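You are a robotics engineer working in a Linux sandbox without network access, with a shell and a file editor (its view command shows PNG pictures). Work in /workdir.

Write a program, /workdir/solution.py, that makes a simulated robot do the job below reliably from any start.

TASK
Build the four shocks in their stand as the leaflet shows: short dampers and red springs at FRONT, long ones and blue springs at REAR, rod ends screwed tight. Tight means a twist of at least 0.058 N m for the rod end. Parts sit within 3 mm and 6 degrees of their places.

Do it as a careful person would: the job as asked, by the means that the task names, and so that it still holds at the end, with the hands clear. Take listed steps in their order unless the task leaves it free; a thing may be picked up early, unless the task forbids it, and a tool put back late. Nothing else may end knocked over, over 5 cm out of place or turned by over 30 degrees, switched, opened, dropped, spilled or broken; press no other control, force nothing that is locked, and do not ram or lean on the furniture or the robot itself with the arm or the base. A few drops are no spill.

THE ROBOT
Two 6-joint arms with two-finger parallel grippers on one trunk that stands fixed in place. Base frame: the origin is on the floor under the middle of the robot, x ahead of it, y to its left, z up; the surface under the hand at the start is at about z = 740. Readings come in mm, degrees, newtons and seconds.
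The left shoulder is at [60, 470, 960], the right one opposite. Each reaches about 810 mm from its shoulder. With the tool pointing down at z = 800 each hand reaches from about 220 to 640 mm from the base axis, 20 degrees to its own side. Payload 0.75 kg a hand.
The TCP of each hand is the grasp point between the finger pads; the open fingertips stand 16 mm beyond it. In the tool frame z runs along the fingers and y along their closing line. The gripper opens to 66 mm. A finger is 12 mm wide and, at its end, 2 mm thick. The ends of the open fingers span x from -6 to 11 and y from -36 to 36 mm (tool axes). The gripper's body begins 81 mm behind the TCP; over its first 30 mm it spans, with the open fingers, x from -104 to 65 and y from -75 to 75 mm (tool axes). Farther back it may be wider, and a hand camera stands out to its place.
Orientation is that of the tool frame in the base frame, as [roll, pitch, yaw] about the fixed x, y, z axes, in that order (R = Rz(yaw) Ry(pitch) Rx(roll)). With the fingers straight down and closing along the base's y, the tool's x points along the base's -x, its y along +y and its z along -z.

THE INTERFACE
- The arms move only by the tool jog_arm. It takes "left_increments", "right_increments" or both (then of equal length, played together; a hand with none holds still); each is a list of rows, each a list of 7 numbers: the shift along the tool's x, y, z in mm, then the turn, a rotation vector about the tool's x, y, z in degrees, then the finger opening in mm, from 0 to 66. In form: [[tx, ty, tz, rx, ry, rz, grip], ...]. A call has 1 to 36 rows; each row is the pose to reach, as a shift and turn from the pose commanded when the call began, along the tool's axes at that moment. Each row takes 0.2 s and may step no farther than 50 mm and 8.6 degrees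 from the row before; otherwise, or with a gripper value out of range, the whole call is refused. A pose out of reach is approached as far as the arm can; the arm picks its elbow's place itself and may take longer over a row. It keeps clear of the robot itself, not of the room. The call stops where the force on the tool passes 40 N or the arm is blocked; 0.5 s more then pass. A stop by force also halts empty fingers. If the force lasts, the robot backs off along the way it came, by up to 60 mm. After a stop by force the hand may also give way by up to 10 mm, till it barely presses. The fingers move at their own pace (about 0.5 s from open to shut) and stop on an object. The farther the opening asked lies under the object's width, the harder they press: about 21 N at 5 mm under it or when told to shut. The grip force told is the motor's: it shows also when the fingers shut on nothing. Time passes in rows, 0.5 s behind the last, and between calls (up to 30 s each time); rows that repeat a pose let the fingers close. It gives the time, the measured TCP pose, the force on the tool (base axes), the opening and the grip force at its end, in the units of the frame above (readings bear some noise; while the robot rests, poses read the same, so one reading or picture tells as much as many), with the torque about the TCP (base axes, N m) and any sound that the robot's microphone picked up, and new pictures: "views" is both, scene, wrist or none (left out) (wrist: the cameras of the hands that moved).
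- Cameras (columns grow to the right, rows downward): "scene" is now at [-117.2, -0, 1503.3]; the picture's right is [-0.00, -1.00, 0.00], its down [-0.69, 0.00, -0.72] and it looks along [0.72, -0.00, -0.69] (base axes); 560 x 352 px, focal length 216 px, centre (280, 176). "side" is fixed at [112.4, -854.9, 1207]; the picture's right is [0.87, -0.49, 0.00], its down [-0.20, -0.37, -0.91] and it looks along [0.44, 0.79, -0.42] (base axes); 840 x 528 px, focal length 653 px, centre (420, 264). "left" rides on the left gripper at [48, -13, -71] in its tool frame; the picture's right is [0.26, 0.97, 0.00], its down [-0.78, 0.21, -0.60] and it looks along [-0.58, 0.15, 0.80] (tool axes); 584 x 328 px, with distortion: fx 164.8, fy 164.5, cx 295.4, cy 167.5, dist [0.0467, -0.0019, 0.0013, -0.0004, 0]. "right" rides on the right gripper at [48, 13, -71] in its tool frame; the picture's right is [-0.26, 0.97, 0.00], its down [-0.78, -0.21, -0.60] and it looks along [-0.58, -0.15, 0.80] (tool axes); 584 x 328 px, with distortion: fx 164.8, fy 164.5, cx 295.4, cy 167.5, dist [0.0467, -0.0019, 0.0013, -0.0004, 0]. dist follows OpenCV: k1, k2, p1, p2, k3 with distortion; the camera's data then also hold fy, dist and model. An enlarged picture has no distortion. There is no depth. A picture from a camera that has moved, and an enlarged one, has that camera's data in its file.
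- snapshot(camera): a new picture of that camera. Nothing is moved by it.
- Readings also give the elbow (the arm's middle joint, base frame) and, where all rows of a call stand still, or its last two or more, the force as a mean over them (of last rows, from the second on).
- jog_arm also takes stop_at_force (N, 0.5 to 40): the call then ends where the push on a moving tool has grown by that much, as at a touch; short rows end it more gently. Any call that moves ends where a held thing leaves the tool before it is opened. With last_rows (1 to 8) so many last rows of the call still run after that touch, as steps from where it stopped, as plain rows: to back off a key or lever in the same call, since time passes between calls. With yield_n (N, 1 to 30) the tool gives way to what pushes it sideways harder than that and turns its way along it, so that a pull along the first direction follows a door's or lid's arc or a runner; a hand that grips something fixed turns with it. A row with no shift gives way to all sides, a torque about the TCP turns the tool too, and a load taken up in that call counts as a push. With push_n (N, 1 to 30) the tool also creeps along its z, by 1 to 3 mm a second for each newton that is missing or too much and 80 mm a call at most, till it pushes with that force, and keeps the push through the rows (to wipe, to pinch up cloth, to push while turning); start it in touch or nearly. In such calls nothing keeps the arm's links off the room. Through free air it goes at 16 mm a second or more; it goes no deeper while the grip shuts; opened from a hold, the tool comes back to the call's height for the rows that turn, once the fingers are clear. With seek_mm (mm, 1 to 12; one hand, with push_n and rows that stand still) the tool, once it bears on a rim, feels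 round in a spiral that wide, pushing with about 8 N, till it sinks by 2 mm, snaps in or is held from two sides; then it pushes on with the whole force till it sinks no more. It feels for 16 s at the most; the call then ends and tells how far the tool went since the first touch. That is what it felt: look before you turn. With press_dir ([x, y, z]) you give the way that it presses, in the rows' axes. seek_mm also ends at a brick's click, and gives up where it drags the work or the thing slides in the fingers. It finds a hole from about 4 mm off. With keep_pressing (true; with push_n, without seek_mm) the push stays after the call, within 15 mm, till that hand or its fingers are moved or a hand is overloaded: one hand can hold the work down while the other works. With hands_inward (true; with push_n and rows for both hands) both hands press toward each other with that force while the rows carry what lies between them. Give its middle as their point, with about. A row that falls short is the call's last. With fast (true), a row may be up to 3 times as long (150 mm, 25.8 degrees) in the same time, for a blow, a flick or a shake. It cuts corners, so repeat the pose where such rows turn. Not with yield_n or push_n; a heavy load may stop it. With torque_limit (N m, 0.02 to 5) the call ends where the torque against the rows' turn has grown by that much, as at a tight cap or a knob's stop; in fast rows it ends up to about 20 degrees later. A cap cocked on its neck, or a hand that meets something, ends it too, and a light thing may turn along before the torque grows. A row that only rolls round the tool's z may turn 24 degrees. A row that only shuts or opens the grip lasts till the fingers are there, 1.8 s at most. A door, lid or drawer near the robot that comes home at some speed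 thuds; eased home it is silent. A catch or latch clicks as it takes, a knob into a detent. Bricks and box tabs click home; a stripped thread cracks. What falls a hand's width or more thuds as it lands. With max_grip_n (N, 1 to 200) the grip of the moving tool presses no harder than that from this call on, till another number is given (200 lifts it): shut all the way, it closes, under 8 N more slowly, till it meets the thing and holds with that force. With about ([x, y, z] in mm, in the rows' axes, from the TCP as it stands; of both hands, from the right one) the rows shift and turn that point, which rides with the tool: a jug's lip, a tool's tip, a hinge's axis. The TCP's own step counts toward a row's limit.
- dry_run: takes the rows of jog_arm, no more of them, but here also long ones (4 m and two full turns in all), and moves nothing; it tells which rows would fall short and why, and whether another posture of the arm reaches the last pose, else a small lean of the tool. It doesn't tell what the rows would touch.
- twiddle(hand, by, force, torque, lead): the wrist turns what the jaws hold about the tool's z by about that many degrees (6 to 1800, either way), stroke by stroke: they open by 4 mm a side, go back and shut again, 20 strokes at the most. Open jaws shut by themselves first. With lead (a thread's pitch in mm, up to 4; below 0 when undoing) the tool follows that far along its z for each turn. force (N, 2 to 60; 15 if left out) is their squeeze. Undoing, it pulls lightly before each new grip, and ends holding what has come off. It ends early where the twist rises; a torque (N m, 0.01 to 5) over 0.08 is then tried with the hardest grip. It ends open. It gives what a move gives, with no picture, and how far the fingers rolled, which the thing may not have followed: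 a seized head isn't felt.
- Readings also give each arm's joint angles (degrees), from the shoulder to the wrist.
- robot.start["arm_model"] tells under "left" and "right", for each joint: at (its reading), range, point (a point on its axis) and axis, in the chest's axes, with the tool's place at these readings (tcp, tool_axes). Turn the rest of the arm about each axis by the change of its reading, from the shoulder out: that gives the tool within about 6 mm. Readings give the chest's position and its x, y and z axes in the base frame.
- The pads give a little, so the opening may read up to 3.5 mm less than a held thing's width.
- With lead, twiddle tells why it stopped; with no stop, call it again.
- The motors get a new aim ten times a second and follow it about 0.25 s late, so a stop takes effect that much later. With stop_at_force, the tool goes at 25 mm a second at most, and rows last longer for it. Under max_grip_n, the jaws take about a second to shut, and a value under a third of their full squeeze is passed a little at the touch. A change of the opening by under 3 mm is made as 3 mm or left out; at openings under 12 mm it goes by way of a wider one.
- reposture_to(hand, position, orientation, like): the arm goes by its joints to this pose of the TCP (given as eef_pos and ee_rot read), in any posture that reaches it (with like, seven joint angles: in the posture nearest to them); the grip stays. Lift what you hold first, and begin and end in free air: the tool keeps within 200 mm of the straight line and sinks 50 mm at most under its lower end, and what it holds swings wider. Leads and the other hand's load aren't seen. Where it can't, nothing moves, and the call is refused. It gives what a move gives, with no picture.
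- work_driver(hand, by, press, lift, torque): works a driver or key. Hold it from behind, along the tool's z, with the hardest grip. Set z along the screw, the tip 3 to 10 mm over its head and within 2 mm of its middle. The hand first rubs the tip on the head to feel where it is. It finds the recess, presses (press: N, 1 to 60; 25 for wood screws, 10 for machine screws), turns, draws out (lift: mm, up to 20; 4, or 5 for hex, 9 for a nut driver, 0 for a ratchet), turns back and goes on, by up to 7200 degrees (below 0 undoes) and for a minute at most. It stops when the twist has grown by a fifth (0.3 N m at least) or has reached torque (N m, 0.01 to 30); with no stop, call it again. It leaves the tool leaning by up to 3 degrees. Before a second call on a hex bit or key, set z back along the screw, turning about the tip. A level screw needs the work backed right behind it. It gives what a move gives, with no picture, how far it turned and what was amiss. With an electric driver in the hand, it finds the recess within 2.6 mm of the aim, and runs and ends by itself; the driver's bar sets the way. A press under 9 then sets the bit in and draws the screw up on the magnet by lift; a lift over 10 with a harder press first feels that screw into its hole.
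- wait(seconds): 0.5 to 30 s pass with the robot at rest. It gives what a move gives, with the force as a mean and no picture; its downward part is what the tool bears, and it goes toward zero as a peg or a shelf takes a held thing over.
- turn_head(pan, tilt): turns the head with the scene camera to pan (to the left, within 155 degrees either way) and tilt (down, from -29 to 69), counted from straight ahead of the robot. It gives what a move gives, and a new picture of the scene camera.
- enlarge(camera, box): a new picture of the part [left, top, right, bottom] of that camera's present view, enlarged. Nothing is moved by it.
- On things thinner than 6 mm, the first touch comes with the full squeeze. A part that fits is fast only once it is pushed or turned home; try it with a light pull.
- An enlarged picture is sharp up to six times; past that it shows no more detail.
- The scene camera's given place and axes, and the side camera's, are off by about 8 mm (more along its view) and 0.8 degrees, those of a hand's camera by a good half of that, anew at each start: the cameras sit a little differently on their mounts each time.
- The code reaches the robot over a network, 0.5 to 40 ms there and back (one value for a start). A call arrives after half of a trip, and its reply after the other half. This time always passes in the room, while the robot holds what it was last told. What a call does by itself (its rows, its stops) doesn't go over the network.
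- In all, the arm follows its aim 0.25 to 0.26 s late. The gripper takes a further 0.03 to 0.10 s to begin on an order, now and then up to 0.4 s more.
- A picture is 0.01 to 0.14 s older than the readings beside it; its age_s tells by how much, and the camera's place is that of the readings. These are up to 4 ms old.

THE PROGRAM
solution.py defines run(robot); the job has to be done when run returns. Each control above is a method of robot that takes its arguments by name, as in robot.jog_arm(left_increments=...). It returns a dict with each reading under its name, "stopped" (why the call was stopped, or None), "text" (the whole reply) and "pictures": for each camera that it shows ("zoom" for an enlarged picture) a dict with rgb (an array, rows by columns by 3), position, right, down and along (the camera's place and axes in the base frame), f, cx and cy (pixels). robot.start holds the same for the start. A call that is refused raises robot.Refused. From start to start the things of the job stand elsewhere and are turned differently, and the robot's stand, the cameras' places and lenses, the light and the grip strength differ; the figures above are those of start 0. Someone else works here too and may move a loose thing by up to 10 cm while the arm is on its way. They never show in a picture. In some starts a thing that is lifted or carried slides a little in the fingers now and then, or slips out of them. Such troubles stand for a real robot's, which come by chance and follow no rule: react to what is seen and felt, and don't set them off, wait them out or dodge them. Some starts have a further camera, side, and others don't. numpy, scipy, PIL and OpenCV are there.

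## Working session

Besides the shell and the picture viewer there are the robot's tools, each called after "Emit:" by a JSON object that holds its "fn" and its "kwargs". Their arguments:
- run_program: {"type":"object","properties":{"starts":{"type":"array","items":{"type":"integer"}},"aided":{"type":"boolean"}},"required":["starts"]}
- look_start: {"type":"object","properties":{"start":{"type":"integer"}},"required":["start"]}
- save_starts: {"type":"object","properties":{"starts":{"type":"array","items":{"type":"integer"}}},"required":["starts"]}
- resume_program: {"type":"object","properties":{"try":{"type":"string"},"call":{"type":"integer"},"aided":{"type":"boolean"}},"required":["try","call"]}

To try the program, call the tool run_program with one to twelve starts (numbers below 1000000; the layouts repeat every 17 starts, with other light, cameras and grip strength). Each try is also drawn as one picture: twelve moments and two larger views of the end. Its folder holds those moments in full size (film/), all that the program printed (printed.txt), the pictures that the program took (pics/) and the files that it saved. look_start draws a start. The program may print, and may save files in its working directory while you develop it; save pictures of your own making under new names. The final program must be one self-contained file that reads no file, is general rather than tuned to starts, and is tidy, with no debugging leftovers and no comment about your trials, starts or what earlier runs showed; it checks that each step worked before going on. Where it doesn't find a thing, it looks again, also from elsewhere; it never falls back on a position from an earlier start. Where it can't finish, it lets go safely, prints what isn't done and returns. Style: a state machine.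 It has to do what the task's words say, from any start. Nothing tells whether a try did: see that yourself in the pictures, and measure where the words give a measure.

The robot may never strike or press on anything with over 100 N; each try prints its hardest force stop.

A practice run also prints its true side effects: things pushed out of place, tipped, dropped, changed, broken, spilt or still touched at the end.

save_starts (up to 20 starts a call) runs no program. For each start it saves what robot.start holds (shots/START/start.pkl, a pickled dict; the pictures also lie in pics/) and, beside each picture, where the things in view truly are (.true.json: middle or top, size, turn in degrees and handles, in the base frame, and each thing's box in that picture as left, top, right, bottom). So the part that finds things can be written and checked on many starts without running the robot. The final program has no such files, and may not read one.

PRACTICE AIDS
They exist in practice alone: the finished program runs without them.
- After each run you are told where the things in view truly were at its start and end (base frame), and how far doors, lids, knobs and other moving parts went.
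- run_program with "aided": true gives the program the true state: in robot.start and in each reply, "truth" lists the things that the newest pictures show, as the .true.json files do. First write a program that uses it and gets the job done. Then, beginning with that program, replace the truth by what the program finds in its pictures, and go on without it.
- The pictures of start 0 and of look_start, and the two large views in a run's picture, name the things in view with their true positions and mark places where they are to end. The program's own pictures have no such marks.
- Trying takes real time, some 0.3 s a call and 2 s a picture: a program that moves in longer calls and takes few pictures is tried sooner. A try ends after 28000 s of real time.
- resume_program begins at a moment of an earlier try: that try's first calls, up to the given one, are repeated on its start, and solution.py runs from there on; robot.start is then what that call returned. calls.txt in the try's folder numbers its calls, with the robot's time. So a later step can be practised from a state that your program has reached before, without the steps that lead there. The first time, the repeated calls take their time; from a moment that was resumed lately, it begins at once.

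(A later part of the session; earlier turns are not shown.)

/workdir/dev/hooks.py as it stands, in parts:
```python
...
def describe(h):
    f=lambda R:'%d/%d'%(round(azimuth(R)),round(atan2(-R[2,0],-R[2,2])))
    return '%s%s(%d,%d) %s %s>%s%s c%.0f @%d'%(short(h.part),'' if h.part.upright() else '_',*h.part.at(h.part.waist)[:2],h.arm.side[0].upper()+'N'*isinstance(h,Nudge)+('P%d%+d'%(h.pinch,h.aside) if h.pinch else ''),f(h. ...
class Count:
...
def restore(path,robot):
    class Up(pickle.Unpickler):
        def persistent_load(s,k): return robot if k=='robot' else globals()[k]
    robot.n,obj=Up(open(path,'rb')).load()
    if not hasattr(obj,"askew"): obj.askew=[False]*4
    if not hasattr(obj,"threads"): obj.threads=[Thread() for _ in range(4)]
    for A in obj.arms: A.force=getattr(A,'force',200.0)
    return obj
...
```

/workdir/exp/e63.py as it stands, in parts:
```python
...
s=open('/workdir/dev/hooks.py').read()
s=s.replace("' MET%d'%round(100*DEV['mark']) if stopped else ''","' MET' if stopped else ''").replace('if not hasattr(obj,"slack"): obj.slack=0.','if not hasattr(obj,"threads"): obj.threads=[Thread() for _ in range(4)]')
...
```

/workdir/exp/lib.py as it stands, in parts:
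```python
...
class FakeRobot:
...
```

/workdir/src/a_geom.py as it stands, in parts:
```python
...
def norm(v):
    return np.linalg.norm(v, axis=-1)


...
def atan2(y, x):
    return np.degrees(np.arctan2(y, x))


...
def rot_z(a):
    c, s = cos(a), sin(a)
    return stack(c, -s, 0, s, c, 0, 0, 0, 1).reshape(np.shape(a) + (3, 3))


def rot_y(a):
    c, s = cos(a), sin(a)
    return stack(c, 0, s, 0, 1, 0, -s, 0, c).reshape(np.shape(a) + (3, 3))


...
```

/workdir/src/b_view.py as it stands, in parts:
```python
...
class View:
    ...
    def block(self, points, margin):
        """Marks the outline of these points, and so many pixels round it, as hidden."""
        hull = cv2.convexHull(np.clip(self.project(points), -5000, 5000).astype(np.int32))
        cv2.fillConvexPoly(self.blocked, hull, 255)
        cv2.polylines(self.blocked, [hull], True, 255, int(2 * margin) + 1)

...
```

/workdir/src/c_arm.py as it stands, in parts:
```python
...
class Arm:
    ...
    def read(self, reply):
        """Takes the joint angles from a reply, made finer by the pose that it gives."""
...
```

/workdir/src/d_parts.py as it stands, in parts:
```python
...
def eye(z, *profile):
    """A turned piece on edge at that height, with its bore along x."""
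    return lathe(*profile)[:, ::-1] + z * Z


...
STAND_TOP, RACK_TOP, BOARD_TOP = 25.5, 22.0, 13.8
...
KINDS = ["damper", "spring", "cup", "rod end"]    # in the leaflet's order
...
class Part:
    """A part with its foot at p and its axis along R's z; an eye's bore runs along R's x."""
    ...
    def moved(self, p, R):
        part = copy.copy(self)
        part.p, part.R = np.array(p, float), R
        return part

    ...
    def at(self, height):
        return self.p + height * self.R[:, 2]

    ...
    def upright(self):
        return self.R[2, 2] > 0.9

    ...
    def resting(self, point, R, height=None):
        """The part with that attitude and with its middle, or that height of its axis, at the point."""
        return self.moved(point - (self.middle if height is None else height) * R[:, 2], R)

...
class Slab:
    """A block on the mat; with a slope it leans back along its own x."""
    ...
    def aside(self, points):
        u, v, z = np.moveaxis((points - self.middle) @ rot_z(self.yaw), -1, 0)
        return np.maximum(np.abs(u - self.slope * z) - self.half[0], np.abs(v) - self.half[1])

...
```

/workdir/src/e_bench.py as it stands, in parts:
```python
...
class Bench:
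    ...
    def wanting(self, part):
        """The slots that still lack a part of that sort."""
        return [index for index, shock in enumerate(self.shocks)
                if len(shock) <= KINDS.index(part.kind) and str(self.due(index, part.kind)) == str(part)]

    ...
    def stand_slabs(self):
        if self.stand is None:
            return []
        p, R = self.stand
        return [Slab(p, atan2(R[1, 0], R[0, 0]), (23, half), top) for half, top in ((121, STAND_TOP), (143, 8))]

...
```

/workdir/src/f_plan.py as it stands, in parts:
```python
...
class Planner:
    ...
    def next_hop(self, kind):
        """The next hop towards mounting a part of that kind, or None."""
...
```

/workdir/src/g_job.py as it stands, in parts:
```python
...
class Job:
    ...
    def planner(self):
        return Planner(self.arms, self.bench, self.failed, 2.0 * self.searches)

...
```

```bash
cd /workdir; cat src/f_plan.py
```

```text
# ---------------------------------------------------------------- planning

TILTS = np.arange(-150.0, 151.0, 5.0)     # of the fingers against a part's axis
SPINS = np.arange(-180.0, 180.0, 7.5)     # of the fingers round it
STROKE = 90.0
SPOTS = stack(np.array([290.0, 355.0, 420.0])[:, None], np.arange(-280.0, 281.0, 70.0), 0).reshape(-1, 3)
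NEVER = 1000.0
# Pinches: the height on the part's axis, how much wider the fingers open, how far their closing line may run along it, extra cost.
PINCHES = {"rod end": [(12.5, 8, 1.0, 0), (4.0, 8, 0.4, 2), (19.0, 8, 0.4, 2)],
           "damper": [(48.0, 8, 0.45, 0), (60.0, 8, 0.45, 1), (56.0, 20, 0.7, 2), (62.0, 36, 0.88, 4)]}
NUDGE, NUDGE_OPENING = 30.0, 7


class Hop(namedtuple("Hop", "cost arm part grasp goal slot pinch wider aside", defaults=[NEVER] + [None] * 6 + [0.0] * 2)):
    """One pick and place: the tool's attitude in the part's frame, the part as it is to end, and its slot if any.

    A pinch, given as the height on the part's axis, is a grasp that lets the part turn in the fingers; it opens
    them wider by some mm, and may have the pads aside, for room.
    """

    def waist(self):
        return self.pinch or self.part.waist

    def opening(self):
        return self.part.opening + self.wider

    def tool(self):
        """The tool's attitude at the grasp; the roll of a lying damper does not tilt the closing line."""
        R = self.part.R @ self.grasp
        return turn_between(R[:, 1], R[:, 1] * [1, 1, 0]) @ R if self.part.kind == "damper" else R

    def grasp_pose(self):
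        R = self.tool()
        return pads_at(self.part.at(self.waist()), R, self.part.floor()) + self.aside * heading(azimuth(R)), R


class Nudge(Hop):
    """A push along the floor towards the goal, with the fingers nearly shut."""

    def opening(self):
        return NUDGE_OPENING

    def way(self):
        return unit((self.goal.p - self.part.p) * [1, 1, 0])

    def grasp_pose(self):
        R = self.tool()
        return behind(self.part, self.way(), R), R


def behind(part, way, R):
    """The TCP that puts the fingertips just off the floor and just behind the part, for a push that way."""
    body, floor = np.concatenate(part.hull()), part.floor()
    p = pads_at(np.r_[part.at(part.height / 2)[:2], floor], R, floor + 1.5)
    fingers = np.concatenate(finger_points(NUDGE_OPENING)) @ R.mT + p[..., None, :]
    front = np.where(fingers[..., 2] < body[:, 2].max() + 3, fingers @ way, -np.inf).max(-1)
    return p - (front - (body @ way).min() + 4)[..., None] * way


def pads_at(point, R, floor=0.0):
    """The TCP that puts the pads at the point, or higher where the fingertips would touch the floor."""
    dip = 5 * np.abs(R[..., 2, 2]) + 5.3 * np.abs(R[..., 2, 0])
    return point + np.maximum(floor + 0.8 + dip - point[2], 0)[..., None] * Z - R @ PAD


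def off_spots(part):
    """How far the part is from the nearest of the spots where parts are put down."""
    return norm((SPOTS - part.at(part.waist))[:, :2]).min()


def posture_cost(arm, p, R):
    """Grows as the arm nears a joint limit, full stretch or a straight wrist."""
    q = arm.joints(p, R)
    room = stack(arm.margin(q) / 10, (q[..., 2] - 12) / 24, (q[..., 4] - 12) / 18).min(-1)
    return np.where(room > 0.15, 10 * np.clip(1 - room, 0, 1) ** 2, NEVER) + np.abs(q[..., 3]) / 90 + np.abs(q[..., 5]) / 120


def access_cost(arm, obstacles, p, R, gap, floor, leeway=0.0):
    """Cost of coming straight down to each pose from over the obstacles and working there with that opening."""
    cost = posture_cost(arm, p, R)
    for lift in np.linspace(0, max(obstacles.ceiling() - floor, 20), 4)[1:]:
        fit = cost < NEVER
        cost[fit] = np.maximum(cost[fit], posture_cost(arm, p[fit] + lift * Z, R[fit]))
    fit, hand, floor = cost < NEVER, gripper_points(gap), min(floor, STAND_TOP)
    if fit.any():
        heights = R[fit][:, 2] @ hand.T + p[fit][:, 2:] + np.where(hand[:, 2] > -10, 7, -1) - floor
        room = np.min([obstacles.room(p[fit], R[fit], gap, floor) + leeway, heights.min(1),
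                       1.5 * obstacles.peg_room(p[fit], R[fit], gap) + leeway / 3], 0)
        cost[fit] += np.where(room > 1.0, 14 * np.clip(1 - room / 8, 0, 1) ** 2, NEVER)
    return cost


def grasps(part):
    """The tool's attitudes in the part's frame, by tilt and spin; a rod end is held by its rim or by its faces."""
    return attitude(SPINS[::12] if part.kind == "rod end" else SPINS, TILTS[:, None])


def alike(part, cost):
    """For each grasp, the least cost among the grasps that hold the part in the same way."""
    if part.round:
        return np.broadcast_to(cost.min(-1, keepdims=True), cost.shape)
    return np.minimum(cost, np.roll(cost, cost.shape[-1] // 2, -1))


def hold_costs(arm, obstacles, part, attitudes=None):
    """Cost, by attitude and grasp, of working on the part where it is; the attitudes turn it round its waist."""
    tools = (part.R[None] if attitudes is None else attitudes)[:, None, None] @ grasps(part)
    usable = (np.abs(tools[..., 2, 1]) < 0.1) & (tools[..., 2, 2] < -0.3)
    cost = np.full(usable.shape, NEVER)
    if usable.any():
        _, first, index = np.unique(np.round(tools[usable].reshape(-1, 9) @ np.sqrt(np.arange(2, 11)) ** 3, 5), True, True)
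        R, floor = tools[usable][first], part.floor()
        cost[usable] = access_cost(arm, obstacles, pads_at(part.at(part.waist), R, floor), R, part.opening, floor)[index]
    return cost


def slot_costs(arm, obstacles, part):
    """Attitudes of a part at its place in the stand, and the cost of each grasp; a rod end needs room for a stroke."""
    attitudes = rot_z(SPINS) if part.kind == "rod end" else part.R[None]
    cost = hold_costs(arm, obstacles, part, attitudes)
    if part.kind == "rod end":
        sweep = np.array([np.roll(cost, k, 0) for k in range(int(STROKE / 7.5) + 1)])
        cost = 0.7 * sweep.max(0) + 0.3 * sweep.mean(0) + NEVER * (sweep.max(0) >= NEVER) + [0, 25, 0, 25]
    if part.kind == "damper":
        cost = np.max([np.roll(cost, k, -1) for k in (-1, 0, 1)], 0)
    cost = cost + 0.25 * np.minimum(np.max([np.roll(cost, k, 1) for k in (-2, -1, 1, 2)], 0) - cost, 20).clip(0)
    backward = np.where((TILTS < -20) & (part.kind == "damper"), 25, NEVER)
    steep = np.where(part.kind == "rod end", 15 * (TILTS > 50), 0)
    return attitudes, cost + np.where(TILTS < 15, backward, ((TILTS - 32) / 14) ** 2 + steep)[:, None]


class Planner:
    """Chooses the next pick and place, by way of free slots or of the mat where one grasp does not do.

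    With leeway (mm), pinches and nudges may come that much nearer to obstacles, whose outlines have a margin.
    """

    def __init__(self, arms, bench, failed, leeway):
        self.arms, self.bench, self.failed, self.leeway, self.memo = arms, bench, failed, leeway, {}

    def remembered(self, function, part, *arguments):
        key = function.__name__, part if part.kind == "damper" else str(part), arguments
        if key not in self.memo:
            self.memo[key] = function(part, *arguments)
        return self.memo[key]

    def surroundings(self, part, later):
        """The obstacles without that part; if later, with the shocks as they will stand when it is due."""
        kinds = KINDS[:KINDS.index(part.kind)] if later else []
        return self.bench.obstacles(part, more=[self.bench.due(index, kind) for index in range(4) for kind in kinds])

    def shunned(self, part, tools):
        """Extra cost of the tool's attitudes that are like those of failed tries on the same spot."""
        tried = [R for point, R in self.failed if norm(point - part.at(part.middle)) < 15]
        return sum((12 * np.exp((np.sum(tools * R, (-1, -2)) - 3) / 0.15) for R in tried), np.zeros(tools.shape[:-2]))

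    def access(self, hop):
        """The cost of reaching the hop's grasp, with the part as it is known now."""
        p, R = hop.grasp_pose()
        return access_cost(hop.arm, self.bench.obstacles(hop.part), p[None], R[None], hop.opening(), hop.part.floor(), 3.0)[0]

    def slot_options(self, part, index):
        """The poses of the part in that slot, and the cost by arm, pose and grasp."""
        goal = self.bench.due(index, part.kind, part.long if part.kind == "damper" else None)
        tables = [slot_costs(arm, self.surroundings(part, True), goal) for arm in self.arms]
        attitudes, costs = tables[0][0], np.array([cost for _, cost in tables])
        return [(goal, R, index) for R in attitudes], costs + self.shunned(goal, attitudes[:, None, None] @ grasps(goal))

    def free_spots(self, reach=36.0):
        obstacles = self.bench.obstacles()
        around = np.concatenate([ring(radius, 5) for radius in np.arange(reach, 10, -18)])
        return [spot for spot in SPOTS if obstacles.clearance(around + spot) > 10]

    def stations(self, part, upright):
        """Places where the part may wait, like slot_options."""
        rests, options = part.rests()[:1 if upright else None], []
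        if part.kind == "damper":
            options = [self.remembered(self.slot_options, part, index) for index in self.bench.vacant()]
            rests = [(height, rot_z(SPINS[::2]) @ part.R) for height, _ in rests[1:]]
        obstacles = self.surroundings(part if part.kind == "damper" else Part(part.kind, part.long), True)
        for spot in self.free_spots(36 if upright else max(36, part.waist)):
            for height, attitudes in rests:
                goal = part.resting(spot + height * Z, attitudes[0])
                goal.p[:2] += (spot - goal.at(part.waist))[:2]
                costs = np.array([hold_costs(arm, obstacles, goal, attitudes) for arm in self.arms])
                costs += self.shunned(goal, attitudes[:, None, None] @ grasps(goal)) + 2 * (spot[0] < 300)
                options.append(([(goal, R, None) for R in attitudes], costs))
        return options

    def route(self, part, fetch=False, later=False):
        """The first hop of the part's cheapest way into the stand; if fetch, a hop to a place where it can wait."""
        bench, hop_cost = self.bench, 25 if part.kind == "damper" else 12
        options = [self.remembered(self.slot_options, part, index) for index in bench.wanting(part) if bench.parked(index) in (None, part)]
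        if not options:
            return Hop()
        faces = np.array([0, 3, 0, 3]) if part.kind == "rod end" else 0
        start = np.array([hold_costs(arm, self.surroundings(part, later), part)[0] for arm in self.arms])
        start += faces + self.shunned(part, part.R @ grasps(part))
        places, costs = sum((item[0] for item in options), []), np.concatenate([item[1] for item in options], 1)
        onward = alike(part, costs.min(1))
        options = self.remembered(self.stations, part, part.upright()) if fetch or (start + onward).min() > hop_cost + 3 else []
        costs = costs + NEVER * fetch
        if options:
            waiting = np.concatenate([item[1] for item in options], 1)
            for _ in range(3):
                via = waiting + ((waiting + faces + onward[:, None]).min((0, 2, 3)) + hop_cost)[:, None, None]
                onward = np.minimum(onward, alike(part, via.min(1)))
            places, costs = places + sum((item[0] for item in options), []), np.concatenate([costs, via], 1)
        total = start + alike(part, costs.min(1))
        side, tilt, spin = np.unravel_index(total.argmin(), total.shape)
        choice = np.where(alike(part, np.arange(total.shape[-1]) != spin), np.inf, costs[side, :, tilt])
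        place, turned = np.unravel_index(choice.argmin(), choice.shape)
        (goal, R, slot), held = places[place], grasps(part)[tilt]
        goal = goal.resting(goal.at(part.waist), R @ held[turned] @ held[spin].T, part.waist)
        return Hop(total.min(), self.arms[side], part, held[spin], goal, slot)

    def pinch(self, part, obstacles):
        """A hop that brings a lying rod end or damper out into the open; the fingers turn it as they close."""
        tools, floor, best = attitude(SPINS, TILTS[np.abs(TILTS - 5) < 53, None]), part.floor(), Hop()
        spots, crosswise = self.free_spots(max(36, part.waist)), np.abs(tools[..., 1] @ part.R[:, 2])
        awkward = 10 * crosswise * np.sqrt(1 - crosswise ** 2) + 2 * crosswise + self.shunned(part, tools)
        for arm, (waist, wider, most, extra), aside in itertools.product(self.arms, PINCHES[part.kind], (0.0, -3.5, 3.5)):
            point, opening = part.at(waist), part.opening + wider
            p = pads_at(point, tools, floor) + aside * heading(SPINS)
            start = access_cost(arm, obstacles, p, tools, opening, floor, self.leeway) + awkward
            start += extra + NEVER * (crosswise > most) + abs(aside)
            for spot in sorted(spots, key=lambda spot: norm(spot - [365, -arm.mirror * 170, 0]))[:3 * (start.min() < best.cost)]:
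                there = spot + (point[2] - floor) * Z
                end = access_cost(arm, obstacles, pads_at(there, tools), tools, opening, 0)
                total = start + end.min(1, keepdims=True)
                lean, spin = np.unravel_index(total.argmin(), total.shape)
                if total.min() < best.cost:
                    grasp = part.R.T @ tools[lean, spin]
                    goal = part.resting(there, tools[lean, end[lean].argmin()] @ grasp.T, waist)
                    best = Hop(total.min(), arm, part, grasp, goal, None, waist, wider, aside)
        return best

    def hardship(self, part, obstacles):
        """How hard it is to get at the part where it lies."""
        far = min(norm((part.p - arm.shoulder)[:2]) for arm in self.arms)
        costs = [hold_costs(arm, obstacles, part).min() for arm in self.arms]
        costs += [] if part.round else [self.pinch(part, obstacles).cost + 10]
        return min(40, *costs) + max(abs(far - 450) - 120, 0) / 4 + max(far - 680, 0)

    def nudge(self, part):
        """A hop that pushes a low part to where it is easier to get at; a damper's tab also turns as it rolls."""
        bench, floor, beads, best = self.bench, part.floor(), part.beads(), Hop()
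        obstacles, tools = bench.obstacles(part), attitude(SPINS[::2], np.arange(-30.0, 61.0, 10.0)[:, None]).reshape(-1, 3, 3)
        before = self.hardship(part, obstacles)
        for way in heading(SPINS[::2]):
            goal = part.moved(part.p + NUDGE * way, part.R)
            goal.p[2] += min(bench.floor(goal.at(part.middle)) - floor, 0)
            track = beads[:, None, :3] + np.arange(8, NUDGE, 4)[:, None] * way
            pegs = norm((track[:, :, None] - obstacles.pegs)[..., :2]).min((1, 2), initial=np.inf) - obstacles.PEG
            if (np.minimum(obstacles.clearance(track, floor), pegs) < np.minimum(beads[:, 3], obstacles.ROOM) - 1.5 - self.leeway).any():
                continue
            rolling = 12 * norm(np.cross(way, part.R[:, 2])) ** 4 * (part.kind == "damper")
            gain, start = before - self.hardship(goal, obstacles) + rolling, behind(part, way, tools)
            for arm in self.arms * int(gain > 5):
                cost = np.max([access_cost(arm, obstacles, start + step * way, tools, NUDGE_OPENING, floor, self.leeway)
                               for step in np.linspace(0, NUDGE + 4, 5)], 0)
                cost += 8 * np.abs(tools[..., 1] @ way) + self.shunned(part, tools) + 20 * ramp(gain, 40, 0)
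                if cost.min() < best.cost:
                    best = Nudge(cost.min(), arm, part, part.R.T @ tools[cost.argmin()], goal)
        return best

    def put_away(self, arm):
        """A hop that ends with a held damper in a vacant slot, or else with the part at rest on a free spot of the mat."""
        part, obstacles, best = arm.held, self.bench.obstacles(), Hop(np.inf)
        for index, flip in itertools.product(self.bench.vacant(), (0, 180) if part.kind == "damper" else ()):
            goal = self.bench.due(index, "damper", part.long)
            goal.R = rot_z(flip) @ goal.R
            R = goal.R @ part.seat[1].T
            cost = access_cost(arm, obstacles, (goal.p - R @ part.seat[0])[None], R[None], part.opening, 0)[0] + self.shunned(goal, R)
            if cost < min(best.cost, 24):
                best = Hop(cost, arm, part, part.seat[1].T, goal, index)
        if best.arm:
            return best
        tools = attitude(SPINS, TILTS[np.abs(TILTS - 5) < 53, None])
        tilt = angle(tools @ part.seat[1][:, 2], Z)
        unrest = np.minimum(np.abs(tilt - 90), tilt + NEVER * (part.kind == "damper"))
        points = part.in_hand() @ tools.mT
        for spot in SPOTS:
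            p = spot - points[..., 2].min(-1)[..., None] * Z
            cost = access_cost(arm, obstacles, p, tools, part.opening + 8, 0) + unrest / 2 + norm(spot - [355, -arm.mirror * 100, 0]) / 40
            cost += 5 * (obstacles.ROOM - obstacles.clearance(points + p[..., None, :]))
            cost += 2 * (obstacles.ROOM - obstacles.clearance(spread(part.height / 2 + 25, 12.0) + spot + 5 * Z))
            pick = np.unravel_index(cost.argmin(), cost.shape)
            if cost.min() < best.cost:
                goal = part.moved(p[pick] + tools[pick] @ part.seat[0], tools[pick] @ part.seat[1])
                best = Hop(cost.min(), arm, part, part.seat[1].T, goal, None, part.waist, 8)
        return best

    def turning(self, index):
        """The hand and the stroke with which the rod end in that slot is best turned."""
        part = self.bench.shocks[index][-1]
        places, costs = self.slot_options(part, index)
        side, place, tilt, spin = np.unravel_index(costs.argmin(), costs.shape)
        goal, R, _ = places[place]
        return Hop(costs.min(), self.arms[side], part, grasps(part)[tilt, spin], goal.moved(goal.p, R), index)

    def way_out(self, part, fetch=False):
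        """The part's route; where that is poor, a pinch or a nudge."""
        hop = self.route(part, fetch)
        in_the_open = part.kind == "damper" and off_spots(part) < 22
        if hop.cost > 50 and not (part.round or part.upright() or in_the_open):
            pinch = self.pinch(part, self.bench.obstacles(part))
            hop = pinch._replace(cost=50 + pinch.cost) if 50 + pinch.cost < hop.cost else hop
        if hop.cost > 90 and (part.kind == "cup" or not part.upright()):
            nudge = self.nudge(part)
            hop = nudge._replace(cost=90 + nudge.cost / 5) if nudge.arm and 90 + nudge.cost / 5 < hop.cost else hop
        return hop

    def next_hop(self, kind):
        """The next hop towards mounting a part of that kind, or None."""
        bench = self.bench
        spare = [part for part in bench.loose if part.kind != "damper"]
        if kind == "damper":
            for part in spare:
                if bench.stand_slabs()[0].aside(part.p) < 170 and part.p[0] > bench.stand[0][0] - 50:
                    later = self.route(part, later=True).cost
                    hop = self.way_out(part, fetch=True) if later > 15 else Hop()
                    if hop.cost < min(later - 3, NEVER):
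                        return hop
        due = [part for part in bench.loose if part.kind == kind]
        if kind == "damper":
            due = [part for part in due if part.long] or due
        hop = min((self.way_out(part) for part in due), key=lambda hop: hop.cost, default=Hop())
        if hop.cost < NEVER:
            return hop
        goals = due + [bench.due(index, kind) for part in due for index in bench.wanting(part)]
        distances = {part: min((part.distance(goal) for goal in goals if goal is not part), default=np.inf) for part in spare}
        near = [part for part in spare if distances[part] < (110 if off_spots(part) > 10 else 45)]
        hops = (self.way_out(part, fetch=True) for part in sorted(near, key=distances.get))
        return next((hop for hop in hops if hop.cost < NEVER), None)
```

```bash
cd /workdir; mkdir -p keep/src070; cp src/*.py keep/src070/; grep -n "note(\|keep(\|trace(\|twisted(\|stroked(\|near(\|shot(\|checkpoint(\|DEV\[" src/*.py | cut -c1-170
```

```text
src/c_arm.py:168:        view = self.placed(self.robot.snapshot(camera=self.side)["pictures"][self.side])
src/c_arm.py:200:        wide = self.placed(self.robot.snapshot(camera=self.side)["pictures"][self.side])
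src/c_arm.py:338:        twisted(self, [-dot(torque, self.forward(self.q)[1][:, 2]) for torque in torques])
src/c_arm.py:438:            note("wide", wide)
src/c_arm.py:445:            trace(offset @ np.array([out, side, Z]).T)
src/c_arm.py:469:            note("coax", self.spot(point) - entry)
src/g_job.py:68:                note("TROUBLE", state.__name__, trouble)
src/g_job.py:88:        near(arm.berth(self.other(arm), arm.over(p, R, ceiling), R))
src/g_job.py:119:                note("watch", facing[k], distance[k], cost[k], cost[k] - cost.min())
src/g_job.py:142:        note("sight", score, share, part.at(part.middle) - middle, rotvec(part.R @ before.T))
src/g_job.py:143:        keep("sight", view, part.detail(), part.p, part.R)
src/g_job.py:164:            note(" guide", share, (seen - guide_p) @ frame)
src/g_job.py:165:            keep("guide", view, guide[-1], guide_p, guide_R)
src/g_job.py:174:        note("gauge", score, share, found_p - part.p, rotvec(found_R @ part.R.T))
src/g_job.py:175:        for view in views: keep("held", view, shape, found_p, found_R)
src/g_job.py:195:            note("calibrated", len(arm.sightings), arm.calibration[:6], arm.calibration[12:15])
src/g_job.py:220:            note("gone", [str(part) for part in bench.gone(views)])
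src/g_job.py:227:        note("search", len(views), [(str(part), count) for part, count in bench.missing()])
src/g_job.py:228:        shot(self, views)
src/g_job.py:236:        checkpoint(self)
src/g_job.py:243:            note("HOP turn", self.hops, describe(self.hop))
src/g_job.py:247:            note("HOP", self.hops, describe(self.hop))
src/g_job.py:282:        note("reach", error)
src/g_job.py:305:                note("wedged", gap)
src/g_job.py:308:        note("grip", gap)
src/g_job.py:323:        note("carried", arm.gap)
src/g_job.py:337:        note("laid", depth)
src/g_job.py:374:            note("depth", depth, traced())
src/g_job.py:375:            for eye in eyes[1:]: keep("down", eye.zoom(eye.look(), [entry, entry + 15 * Z], 15))
src/g_job.py:389:        note("open", arm.gap)
src/g_job.py:404:        note("check", score, share, offset, rotvec(R @ part.R.T))
src/g_job.py:405:        for view in views: keep("check", view, part.detail(), p, R)
src/g_job.py:427:        note("first", offset, arm.gap)
src/g_job.py:462:            stroked(arm, start, now, error, gap, self.bench.tight[slot])
src/g_job.py:467:        note("screwed", stroke, thread.slack, " ".join("%d" % round(100 * t) for t in thread.twists), strokes())
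src/g_job.py:486:            note("seated", score, share, offset, angle(R[:, 2], Z))
src/g_job.py:487:            for view in views: keep("seated", view, part.shape, p, R)
src/g_job.py:497:        note("cupoff", score, norm((cup.moved(cup_p, cup_R).at(cup.height) - p)[:2]))
src/g_job.py:519:                note("HOP away", describe(self.hop))
```

```bash
cd /workdir; ls -t exp | head -60 | tr '\n' ' '; echo; grep -l "next_hop" exp/*.py; cat exp/lib.py | head -40; grep -a -h "^calibrated" runs/0[5-7]*/notes.txt | awk '{print $2}' | sort | uniq -c; ls shots | tr '\n' ' '
```

```text
s5.py s4.py s3.py s2.py s1.py e64.py e63.py k4.py k3.py c4.py e62.py k2.py k1.py p70.py e61.py g3.py g2.py g1.py c3.py c2.py tm.py c1.py m1.py lib.py v1.py ld2.py ld1.py tq3.py tq2.py tq1.py n1.py ms2.py ms1.py cp1.py st6.py cam1.py st11.py pl2.py sv1.py ed.py pl1.py z4.py z3.py z2.py z1.py f3.py f2.py fr.py st3.py st2.py st1.py f1.py carve.py an7.py an6.py an5.py an4.py plot.py an3.py an2.py 
exp/pl1.py
exp/pl2.py
import glob,json,sys,pickle,os
import numpy as np
from PIL import Image
np.set_printoptions(precision=2,suppress=True,linewidth=200)
exec(''.join(open(f).read() for f in sorted(glob.glob('/workdir/src/*.py'))))
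exec(open('/workdir/dev/hooks.py').read().replace("open('notes.txt','a').write(NOTES[-1]+'\\n')",'print(NOTES[-1])').replace('precision=1','precision=2'))
def loadpic(f):
    p=json.load(open(f[:-4]+'.json')); p['rgb']=np.array(Image.open(f).convert('RGB')); return p
def save(ims,fn='/workdir/v/a.png',cols=2):
    ims=[np.clip(i if i.ndim==3 else np.dstack([i]*3),0,255).astype(np.uint8) for i in ims]
    h=max(i.shape[0] for i in ims); w=max(i.shape[1] for i in ims); M=np.zeros((h*((len(ims)+cols-1)//cols),w*cols,3),np.uint8)
    for k,i in enumerate(ims): M[k//cols*h:k//cols*h+i.shape[0],k%cols*w:k%cols*w+i.shape[1]]=i
    Image.fromarray(M).save(fn)
def undump(d):
    if d['rgb'].ndim==1: d=dict(d,rgb=cv2.imdecode(d['rgb'],1),blocked=cv2.imdecode(d['blocked'],0))
    v=View.__new__(View); v.__dict__.update(d); v.rgb=v.rgb.astype(np.float32); v.maps={}
    v.blocked=(255*(d['blocked']>.5)).astype(np.uint8) if 'blocked' in d else np.zeros(v.rgb.shape[:2],np.uint8)
    if v.rgb.shape[1]>600: v.rgb=v.rgb.astype(np.uint8)
    if 'demand' not in d: v.demand=0.62 if v.rgb.shape[1]>600 else 0.25
    if 'mat' not in d: v.mat=np.array([125,152,122.])
    return v
def label(im,t):
    im=np.clip(im,0,255).astype(np.uint8).copy(); cv2.putText(im,t,(3,14),0,0.45,(255,255,0),1); return im
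def rectify(v,foot,axis,w,z0,z1,s=12,gain=1.0):
    side=unit(np.cross(foot+axis*(z0+z1)/2-v.p,axis)); us=np.arange(-w,w,1/s); zs=np.arange(z1,z0,-1/s)
    I=np.clip(255*(np.clip(sample(v.rgb,v.project(foot+us[None,:,None]*side+zs[:,None,None]*axis)),0,255)/255)**gain,0,255).astype(np.uint8).copy()
    for z in range(int(z0)+1,int(z1)):
        r=int((z1-z)*s); cv2.line(I,(0,r),(16 if z%5==0 else 7,r),(255,255,0))
        if z%5==0: cv2.putText(I,str(z),(18,r+4),0,.4,(255,255,0)); I[r,45::6]=(255,0,0)
    for u in range(-int(w),int(w)):
        c=int((u+w)*s); cv2.line(I,(c,0),(c,16 if u%5==0 else 7),(255,255,0))
        if u%5==0: I[::6,c]=(255,0,0)
    return I
def topview(v,c,hx,hy,z,s=4,step=10):
    xs=np.arange(c[0]+hx,c[0]-hx,-1/s); ys=np.arange(c[1]+hy,c[1]-hy,-1/s)
    I=np.clip(sample(v.rgb,v.project(stack(xs[:,None],ys[None],z))),0,255).astype(np.uint8).copy()
    for x in range(int(c[0]-hx)//step*step+step,int(c[0]+hx),step): r=int((c[0]+hx-x)*s); I[r,30::5]=(255,255,0); cv2.putText(I,str(x),(0,r+4),0,.35,(255,255,0))
    for y in range(int(c[1]-hy)//step*step+step,int(c[1]+hy),step): r=int((c[1]+hy-y)*s); I[14::5,r]=(255,255,0); cv2.putText(I,str(y),(r-10,10),0,.3,(255,255,0))
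    return I
def overlay(v,shape,p,R,t='',flip=True):
    105 10
     15 9
0 1 10 11 12 13 14 15 16 2 20 23 24 27 3 4 5 6 7 8 9 
```

```bash
cd /workdir; cat exp/pl1.py; echo ------; cat exp/pl2.py; sed -n 40,80p exp/lib.py
```

```text
exec(open('/workdir/exp/lib.py').read())
import time
def desc(h):
    tool=h.part.R@h.grasp; t2=h.goal.R@h.grasp
    f=lambda R:'%d/%d'%(round(atan2(-R[0,1],R[1,1])),round(atan2(R[2,0]*-1,-R[2,2])))
    return '%s%s(%d,%d)%s %s>%s%s c%.0f'%({'damper':'d','spring':'s','cup':'c','rod end':'e'}[h.part.kind].upper() if h.part.long else {'damper':'d','spring':'s','cup':'c','rod end':'e'}[h.part.kind],'' if h.part.upright() else '_',*h.part.p[:2],h.arm.side[0].upper()+'P'*h.pinch,f(tool),f(t2),'#%d'%h.slot if h.slot is not None else '(%d,%d)'%tuple(h.goal.at(h.goal.waist)[:2]),h.cost)
for n in map(int,sys.argv[1:]):
    B,cal=pickle.load(open('/tmp/bench%d.pkl'%n,'rb')); r=FakeRobot(n); arms=[Arm(r,'right'),Arm(r,'left')]
    for A,c in zip(arms,cal): A.calibration=c
    t=time.time(); out=[]
    for k in range(45):
        left=[len(s) for s in B.shocks]
        if min(left)==4: break
        kind=KINDS[min(left)]; h=Planner(arms,B,[]).next_hop(kind)
        if h is None: out.append('STUCK %s'%[(str(p),p.p.round()) for p in B.loose if p.kind==kind]); break
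        out.append(desc(h)); P=h.part; P.p,P.R=h.goal.p,h.goal.R
        if h.slot is not None and h.slot in B.wanting(P): B.loose.remove(P); B.shocks[h.slot].append(P)
    print(n,len(out),'%.0fs'%(time.time()-t),' | '.join(o for o in out if os.environ.get('ALL') or not o[-2]=='c'))
------
exec(open('/workdir/exp/lib.py').read())
import time
def first(n): return restore(sorted(glob.glob('/workdir/runs/03[6-9]_start%d/ck1.pkl'%n)+glob.glob('/workdir/runs/04*_start%d/ck1.pkl'%n))[-1],DEV.setdefault('robot',Count(FakeRobot())))
def simulate(j,every=False):
    B=j.bench; out=[]; worst=0
    for k in range(45):
        left=[len(s) for s in B.shocks]
        if min(left)==4: break
        kind=KINDS[min(left)]; h=j.planner().next_hop(kind)
        if h is None: out.append('STUCK %s'%[(str(p),p.p.round()) for p in B.loose if p.kind==kind]); break
        if every or h.cost>=15: out.append(describe(h).rsplit(' @')[0])
        P=h.part; P.p,P.R=h.goal.p,h.goal.R
        if h.pinch:
            mid=P.at(P.middle); R=rot_z(atan2(P.R[1,2],P.R[0,2]))@rot_y(95); q=P.resting(np.r_[mid[:2],5.1],R); P.p,P.R=q.p,q.R
        if h.slot is not None and h.slot in B.wanting(P): B.loose.remove(P); B.shocks[h.slot].append(P)
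    return k,out
if __name__=='__main__':
  for n in map(int,sys.argv[1:]):
    j=first(n); t=time.time(); c=compare(j.bench,n); k,out=simulate(j,os.environ.get('ALL'))
    print(n,j.bench.stand[0][:2].round(),k,'%.0fs'%(time.time()-t),' | '.join(out),c or '')
def overlay(v,shape,p,R,t='',flip=True):
    I=np.clip(v.rgb+v.blocked[...,None]*[0,0,.2],0,255).astype(np.uint8).copy(); pts,n=outline(v,shape,p,R)
    for u in v.project(pts@R.T+p): cv2.circle(I,tuple(np.clip(u*16,-1e6,1e6).astype(int).tolist()),10,(255,0,255),-1,cv2.LINE_AA,4)
    return label(I[::-1,::-1] if flip else I,t)
def show(run,sel=None,cols=4,sc=0.7,fn='/workdir/v/a.png',gain=1.0):
    PICS=pickle.load(open(glob.glob('/workdir/runs/%s*/log.pkl'%run)[0],'rb'))[0]; ims=[]
    for i,(k,(d,pts,*_)) in enumerate(PICS.items()):
        if sel is not None and not any(s==i or isinstance(s,str) and s.replace('_',' ') in k+' ' for s in sel): continue
        v=undump(d); I=np.clip(255*(v.rgb/255)**gain+v.blocked[...,None]*[0,0,.12],0,255).astype(np.uint8).copy()
        if pts is not None:
            for u in v.project(pts): cv2.circle(I,tuple(np.clip(u*16,-1e6,1e6).astype(int).tolist()),12,(255,0,255),-1,cv2.LINE_AA,4)
        ims.append(label(cv2.resize(I[::-1,::-1] if I.shape[1]==584 else I,None,fx=sc,fy=sc,interpolation=cv2.INTER_AREA),k))
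    save(ims,fn,cols)
class FakeRobot:
    def __init__(s,n=0): s.start=pickle.load(open('/workdir/shots/%d/start.pkl'%n,'rb')); s.Refused=Exception
def table(c,tilts,lo=-90,hi=90):
    m=(SPINS>=lo)&(SPINS<=hi); print('   ',' '.join('%3d'%x for x in SPINS[m]))
    for t,r in zip(tilts,c): print('%3d'%t,' '.join('  .' if x>=NEVER else '%3d'%x for x in r[m]))
def pano(n,ks=(0,)):
    o=pickle.load(open(sorted(glob.glob('/workdir/runs/*_start%d/pano.pkl'%n))[-1],'rb')); return [undump(o[s,k]) for k in ks for s in('left','right')],o['cal']
def cmap(v):
    C=dict(black=(255,0,255),white=(255,255,255),red=(255,0,0),blue=(0,80,255),wood=(200,150,0),mat=(0,70,0))
    return sum(v.colour(k)[...,None]/255*np.array(c) for k,c in C.items())
def things(n): return json.load(open('/workdir/shots/%d/pics/000_scene.true.json'%(n%17)))['things']
def compare(B,n):
    out=[]; left=list(B.loose)
    for t in things(n):
        c=np.array(t['centre'])-[0,0,740]; nm=t['name'].replace('spring cup','cup'); cand=[p for p in left if str(p)==nm]
        p=min(cand,key=lambda p:norm(p.at(p.height/2)-c),default=None)
        if p is None or norm(p.at(p.height/2)-c)>15: out.append('MISSING %s %s'%(nm,c)); continue
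        left.remove(p); tilt=angle(p.R[:,2],Z); e=p.at(p.height/2)-c
        if abs(e[2])>2.5 or abs(tilt-t['tilt'])>6.5 or norm(e)>9: out.append('%s %s err %s tilt %.0f/%d'%(nm,c,e.round(),tilt,t['tilt']))
        elif nm=='rod end' and tilt<10 and abs(wrap(atan2(p.R[1,0],p.R[0,0])-t['yaw']-90,180))>12: out.append('yaw %s %.0f'%(c,wrap(atan2(p.R[1,0],p.R[0,0])-t['yaw']-90,180)))
    return out+['EXTRA %s %s'%(p,p.p.round()) for p in left]
def wides(n):
    o=pickle.load(open(sorted(glob.glob('/workdir/runs/*_start%d/pano.pkl'%n))[-1],'rb')); return [undump(o[s,k,'w']) for k in (0,1,2) for s in('left','right')]
def load(run,h):
    r=Count(FakeRobot()); DEV['robot']=r; j=restore(glob.glob('/workdir/runs/%s*/ck%d.pkl'%(run,h))[0],r); DEV['job']=j; return j
def pics(run,name):
    P=pickle.load(open(glob.glob('/workdir/runs/%s*/log.pkl'%run)[0],'rb'))[0]
    return [(undump(v[0]),*v[2]) for k,v in P.items() if name.replace('_',' ') in k+' ']
```

```bash
cd /workdir; cat > exp/pl3.py <<'EOF'
exec(open('/workdir/exp/lib.py').read())
def firsts():
    out={}
    for f in sorted(glob.glob('/workdir/runs/0[5-7]*_start*/ck1.pkl')):
        n=int(f.split('start')[1].split('/')[0]); out[n%17]=f
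    return out
def get(f):
    r=Count(FakeRobot()); DEV['robot']=r; j=restore(f,r); DEV['job']=j; return j
if __name__=='__main__':
  for n,f in sorted(firsts().items()):
    B=get(f).bench; b=B.boards
    print(n,'stand',B.stand[0][:2].round(),'leaf',B.leaflet[0].middle[:2].round(),B.leaflet[0].yaw,' '.join('%s %s %.0f'%('rack' if t==22 else 'board',s.middle[:2].round(),s.yaw) for t,s in sorted(b.items())),len(B.loose))
  for k in ('spring','cup'):
    P=np.array([p.p[:2] for f in firsts().values() for p in get(f).bench.loose if p.kind==k]); print(k,P.min(0),P.max(0),np.percentile(P,[10,50,90],axis=0).T)
EOF
python3 exp/pl3.py
```

```text
0 stand [505. -50.] leaf [780. -44.] 3.0 board [ 552. -352.] 6 rack [601. 216.] 0 16
1 stand [505.  50.] leaf [769.  62.] 0.0 board [ 528. -205.] 5 rack [602. 319.] -2 16
2 stand [505.  50.] leaf [771. 159.] 10.0 board [ 626. -216.] -4 rack [582. 232.] 7 16
3 stand [555.   0.] leaf [796. 106.] -5.0 board [ 598. -234.] 22 rack [610. 274.] -1 16
4 stand [505.  50.] leaf [759.  56.] 5.0 board [ 499. -223.] 30 rack [565. 331.] -8 16
5 stand [505. 100.] leaf [768.  16.] -5.0 board [ 591. -196.] 4 rack [587. 384.] 8 16
6 stand [505.   0.] leaf [775. 121.] 14.0 board [ 706. -231.] -38 rack [591. 315.] 0 16
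7 stand [505.  50.] leaf [817.  17.] -9.0 board [ 555. -238.] -27 rack [600. 265.] 8 16
8 stand [505.  50.] leaf [792.  13.] 6.0 board [ 530. -183.] -38 rack [585. 308.] -11 16
9 stand [505.  50.] leaf [827.  45.] 9.0 board [ 636. -237.] -19 rack [585. 331.] -8 16
10 stand [505.  50.] leaf [811. 156.] -8.0 board [ 471. -214.] 11 rack [596. 242.] 8 16
11 stand [505. -50.] leaf [812.  28.] 5.0 board [ 464. -293.] 10 rack [626. 253.] -17 16
12 stand [505.   0.] leaf [758. -10.] 7.0 board [ 593. -262.] -2 rack [571. 172.] 1 16
13 stand [505.   0.] leaf [814.  26.] 11.0 board [ 519. -315.] -8 rack [620. 195.] 9 16
14 stand [506.   0.] leaf [798.  29.] 12.0 board [ 519. -252.] -16 rack [612. 249.] -3 16
15 stand [506. -50.] leaf [773. -45.] -10.0 board [ 589. -341.] -2 rack [579. 245.] -12 16
16 stand [505.   0.] leaf [765.  94.] -5.0 board [ 574. -313.] 11 rack [572. 253.] -11 16
spring [344.05  68.26] [645.53 445.28] [[361.46 440.34 542.8 ]
 [126.98 240.8  394.46]]
cup [ 291.48 -480.73] [752.38 122.13] [[ 346.04  481.23  612.1 ]
 [-355.37 -148.13   39.52]]
```

```bash
cd /workdir; cat > exp/pl4.py <<'EOF'
exec(open('/workdir/exp/pl3.py').read().split("if __name__")[0])
import time
F=firsts()
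def make(seed):
    g=np.random.default_rng(seed); U=g.uniform
    src=get(F[g.integers(17)]).bench; src2=get(F[g.integers(17)]).bench; j=get(F[g.integers(17)]); B=j.bench
    while True:
        sy=50.*g.integers(-1,3); B.stand=(np.array([g.choice([505,505,505,555.,455]),sy,B.stand[0][2]]),np.eye(3))
        yaw=U(-10,14); B.leaflet=[Slab(np.array([U(758,827),sy+U(-100,120),0]),yaw,(92,222),300,.3)]
        rack=Slab(np.array([U(560,630),sy+U(170,320),0]),U(-18,12),src.boards[RACK_TOP].half,RACK_TOP)
        board=Slab(np.array([U(460,710),sy-U(230,330),0]),U(-40,30),src2.boards[BOARD_TOP].half,BOARD_TOP)
        ok=True
        for s in (rack,board):
            pts=block((-s.half[0],s.half[0]),(-s.half[1],s.half[1]),(0,1),8)@rot_z(s.yaw).T+s.middle
            ok&=min(o.aside(pts).min() for o in B.stand_slabs()+B.leaflet)>8
        if not ok: continue
        B.boards={RACK_TOP:rack,BOARD_TOP:board}; B.loose=[]
        for S,top,kind in((src,RACK_TOP,'damper'),(src2,BOARD_TOP,'rod end')):
            a,b=S.boards[top],B.boards[top]; T=rot_z(b.yaw-a.yaw)
            B.loose+=[p.moved(b.middle+T@(p.p-a.middle),T@p.R) for p in S.loose if p.kind==kind]
        if min(o.aside(p.at(12)) for p in B.loose for o in B.stand_slabs()+B.leaflet)>14: break
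    for kind,long in [('spring',0),('spring',0),('spring',1),('spring',1)]+[('cup',0)]*4:
        while True:
            p=np.array([U(340,650),sy+U(60,400),0]) if kind=='spring' else np.array([U(290,760),sy+U(-450,120),0])
            if min(norm((p-A.shoulder)[:2]) for A in j.arms)>720 or abs(p[1])>490: continue
            if min(o.aside(p) for o in B.stand_slabs()+B.leaflet+[rack,board])>24 and all(norm((q.at(q.middle)-p)[:2])>40 for q in B.loose): break
        B.loose.append(Part(kind,bool(long),p))
    return j
def simulate(j,every=False):
    B=j.bench; out=[]
    for k in range(60):
        left=[len(s) for s in B.shocks]
        if min(left)==4: break
        kind=KINDS[min(left)]
        for j.searches in range(3):
            h=j.planner().next_hop(kind)
            if h: break
        if h is None: out.append('STUCK %s'%[(str(p),p.p.round(),p.upright()) for p in B.loose if p.kind==kind]); break
        if every or h.cost>=40: out.append(describe(h).rsplit(' @')[0])
        P=h.part; P.p,P.R=h.goal.p,h.goal.R
        if h.pinch:
            mid=P.at(P.middle); R=rot_z(atan2(P.R[1,2],P.R[0,2]))@rot_y(95); q=P.resting(np.r_[mid[:2],5.1],R); P.p,P.R=q.p,q.R
        if h.slot is not None and h.slot in B.wanting(P): B.loose.remove(P); B.shocks[h.slot].append(P)
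    return k,out
if __name__=='__main__':
  for n in range(int(sys.argv[1]),int(sys.argv[2])):
    j=make(n); t=time.time(); k,out=simulate(j,os.environ.get('ALL')); B=j.bench
    print(n,B.stand[0][:2].round(),k,'%.0fs'%(time.time()-t),' | '.join(out)[:260],flush=True)
EOF
export OMP_NUM_THREADS=1; (timeout 560 python3 exp/pl4.py 0 40 > /tmp/p1.txt 2>&1 &) ; timeout 560 python3 exp/pl4.py 40 80 > /tmp/p2.txt 2>&1; sleep 3; cat /tmp/p1.txt /tmp/p2.txt
```

```text
0 [505.   0.] 24 47s e_(700,-300) RP4+0 150/-40>60/-40(343,-219)_ c60 | e_(676,-474) RP12+0 -8/20>67/20(425,-142)_ c54
1 [455. -50.] 18 28s 
2 [555. 100.] 22 34s e_(645,-89) RP12+0 38/40>-172/40(355,-145)_ c56 | e_(668,-72) RP12+0 38/45>-165/45(349,-211)_ c57
3 [505. -50.] 21 35s 
4 [455.  50.] 17 63s STUCK [('rod end', array([670., -46.,   6.]), np.False_)]
5 [505.  50.] 19 38s e_(426,-251) RP12+0 142/-20>45/-20(358,-215)_ c56
6 [455.   0.] 20 45s e_(521,-343) RP12+0 15/10>37/10(416,-205)_ c53
7 [505. 100.] 23 52s e_(579,-148) RP4+0 150/-30>37/-30(343,-218)_ c53
8 [505.   0.] 19 14s 
9 [505.   0.] 21 37s e_(592,-264) RP4+0 75/0>45/0(429,-129)_ c54
10 [555. 100.] 23 42s e_(671,76) LP4+0 -30/40>68/40(421,154)_ c61 | e_(728,-201) R 41/50>120/50(420,-140)_ c43
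11 [505.   0.] 21 44s e_(617,-182) RP12+0 45/20>7/20(354,-134)_ c55 | e_(602,-360) RP12+3 -98/-15>45/-15(359,-144)_ c59
12 [505. -50.] 23 51s e_(588,-211) RP12+0 68/15>45/15(415,-135)_ c54
40 [505.  50.] 18 71s STUCK [('rod end', array([688., -90.,   6.]), np.False_)]
41 [505. -50.] 23 42s e_(558,-86) RP12+0 0/20>7/20(425,-142)_ c61
42 [505.  50.] 21 37s e_(610,-301) RP12+0 15/15>45/15(417,-134)_ c55
43 [505. -50.] 20 39s 
44 [505.   0.] 20 54s e_(534,-339) RP12+3 -75/-15>45/-15(359,-144)_ c59
45 [505.  50.] 24 69s e_(636,-310) RP12+0 60/15>67/15(414,-138)_ c55
46 [505. -50.] 20 47s 
47 [505. 100.] 22 53s e_(471,-118) RP4+0 128/-10>38/-10(408,-218)_ c53
48 [505.   0.] 22 34s e_(552,-303) RP4+0 82/0>53/0(281,-151)_ c53
49 [505.  50.] 22 39s e_(478,-248) RP4+0 -53/0>45/0(365,-130)_ c54
50 [455. 100.] 21 47s e_(480,-251) RP12+0 150/-25>45/-25(358,-215)_ c56
```

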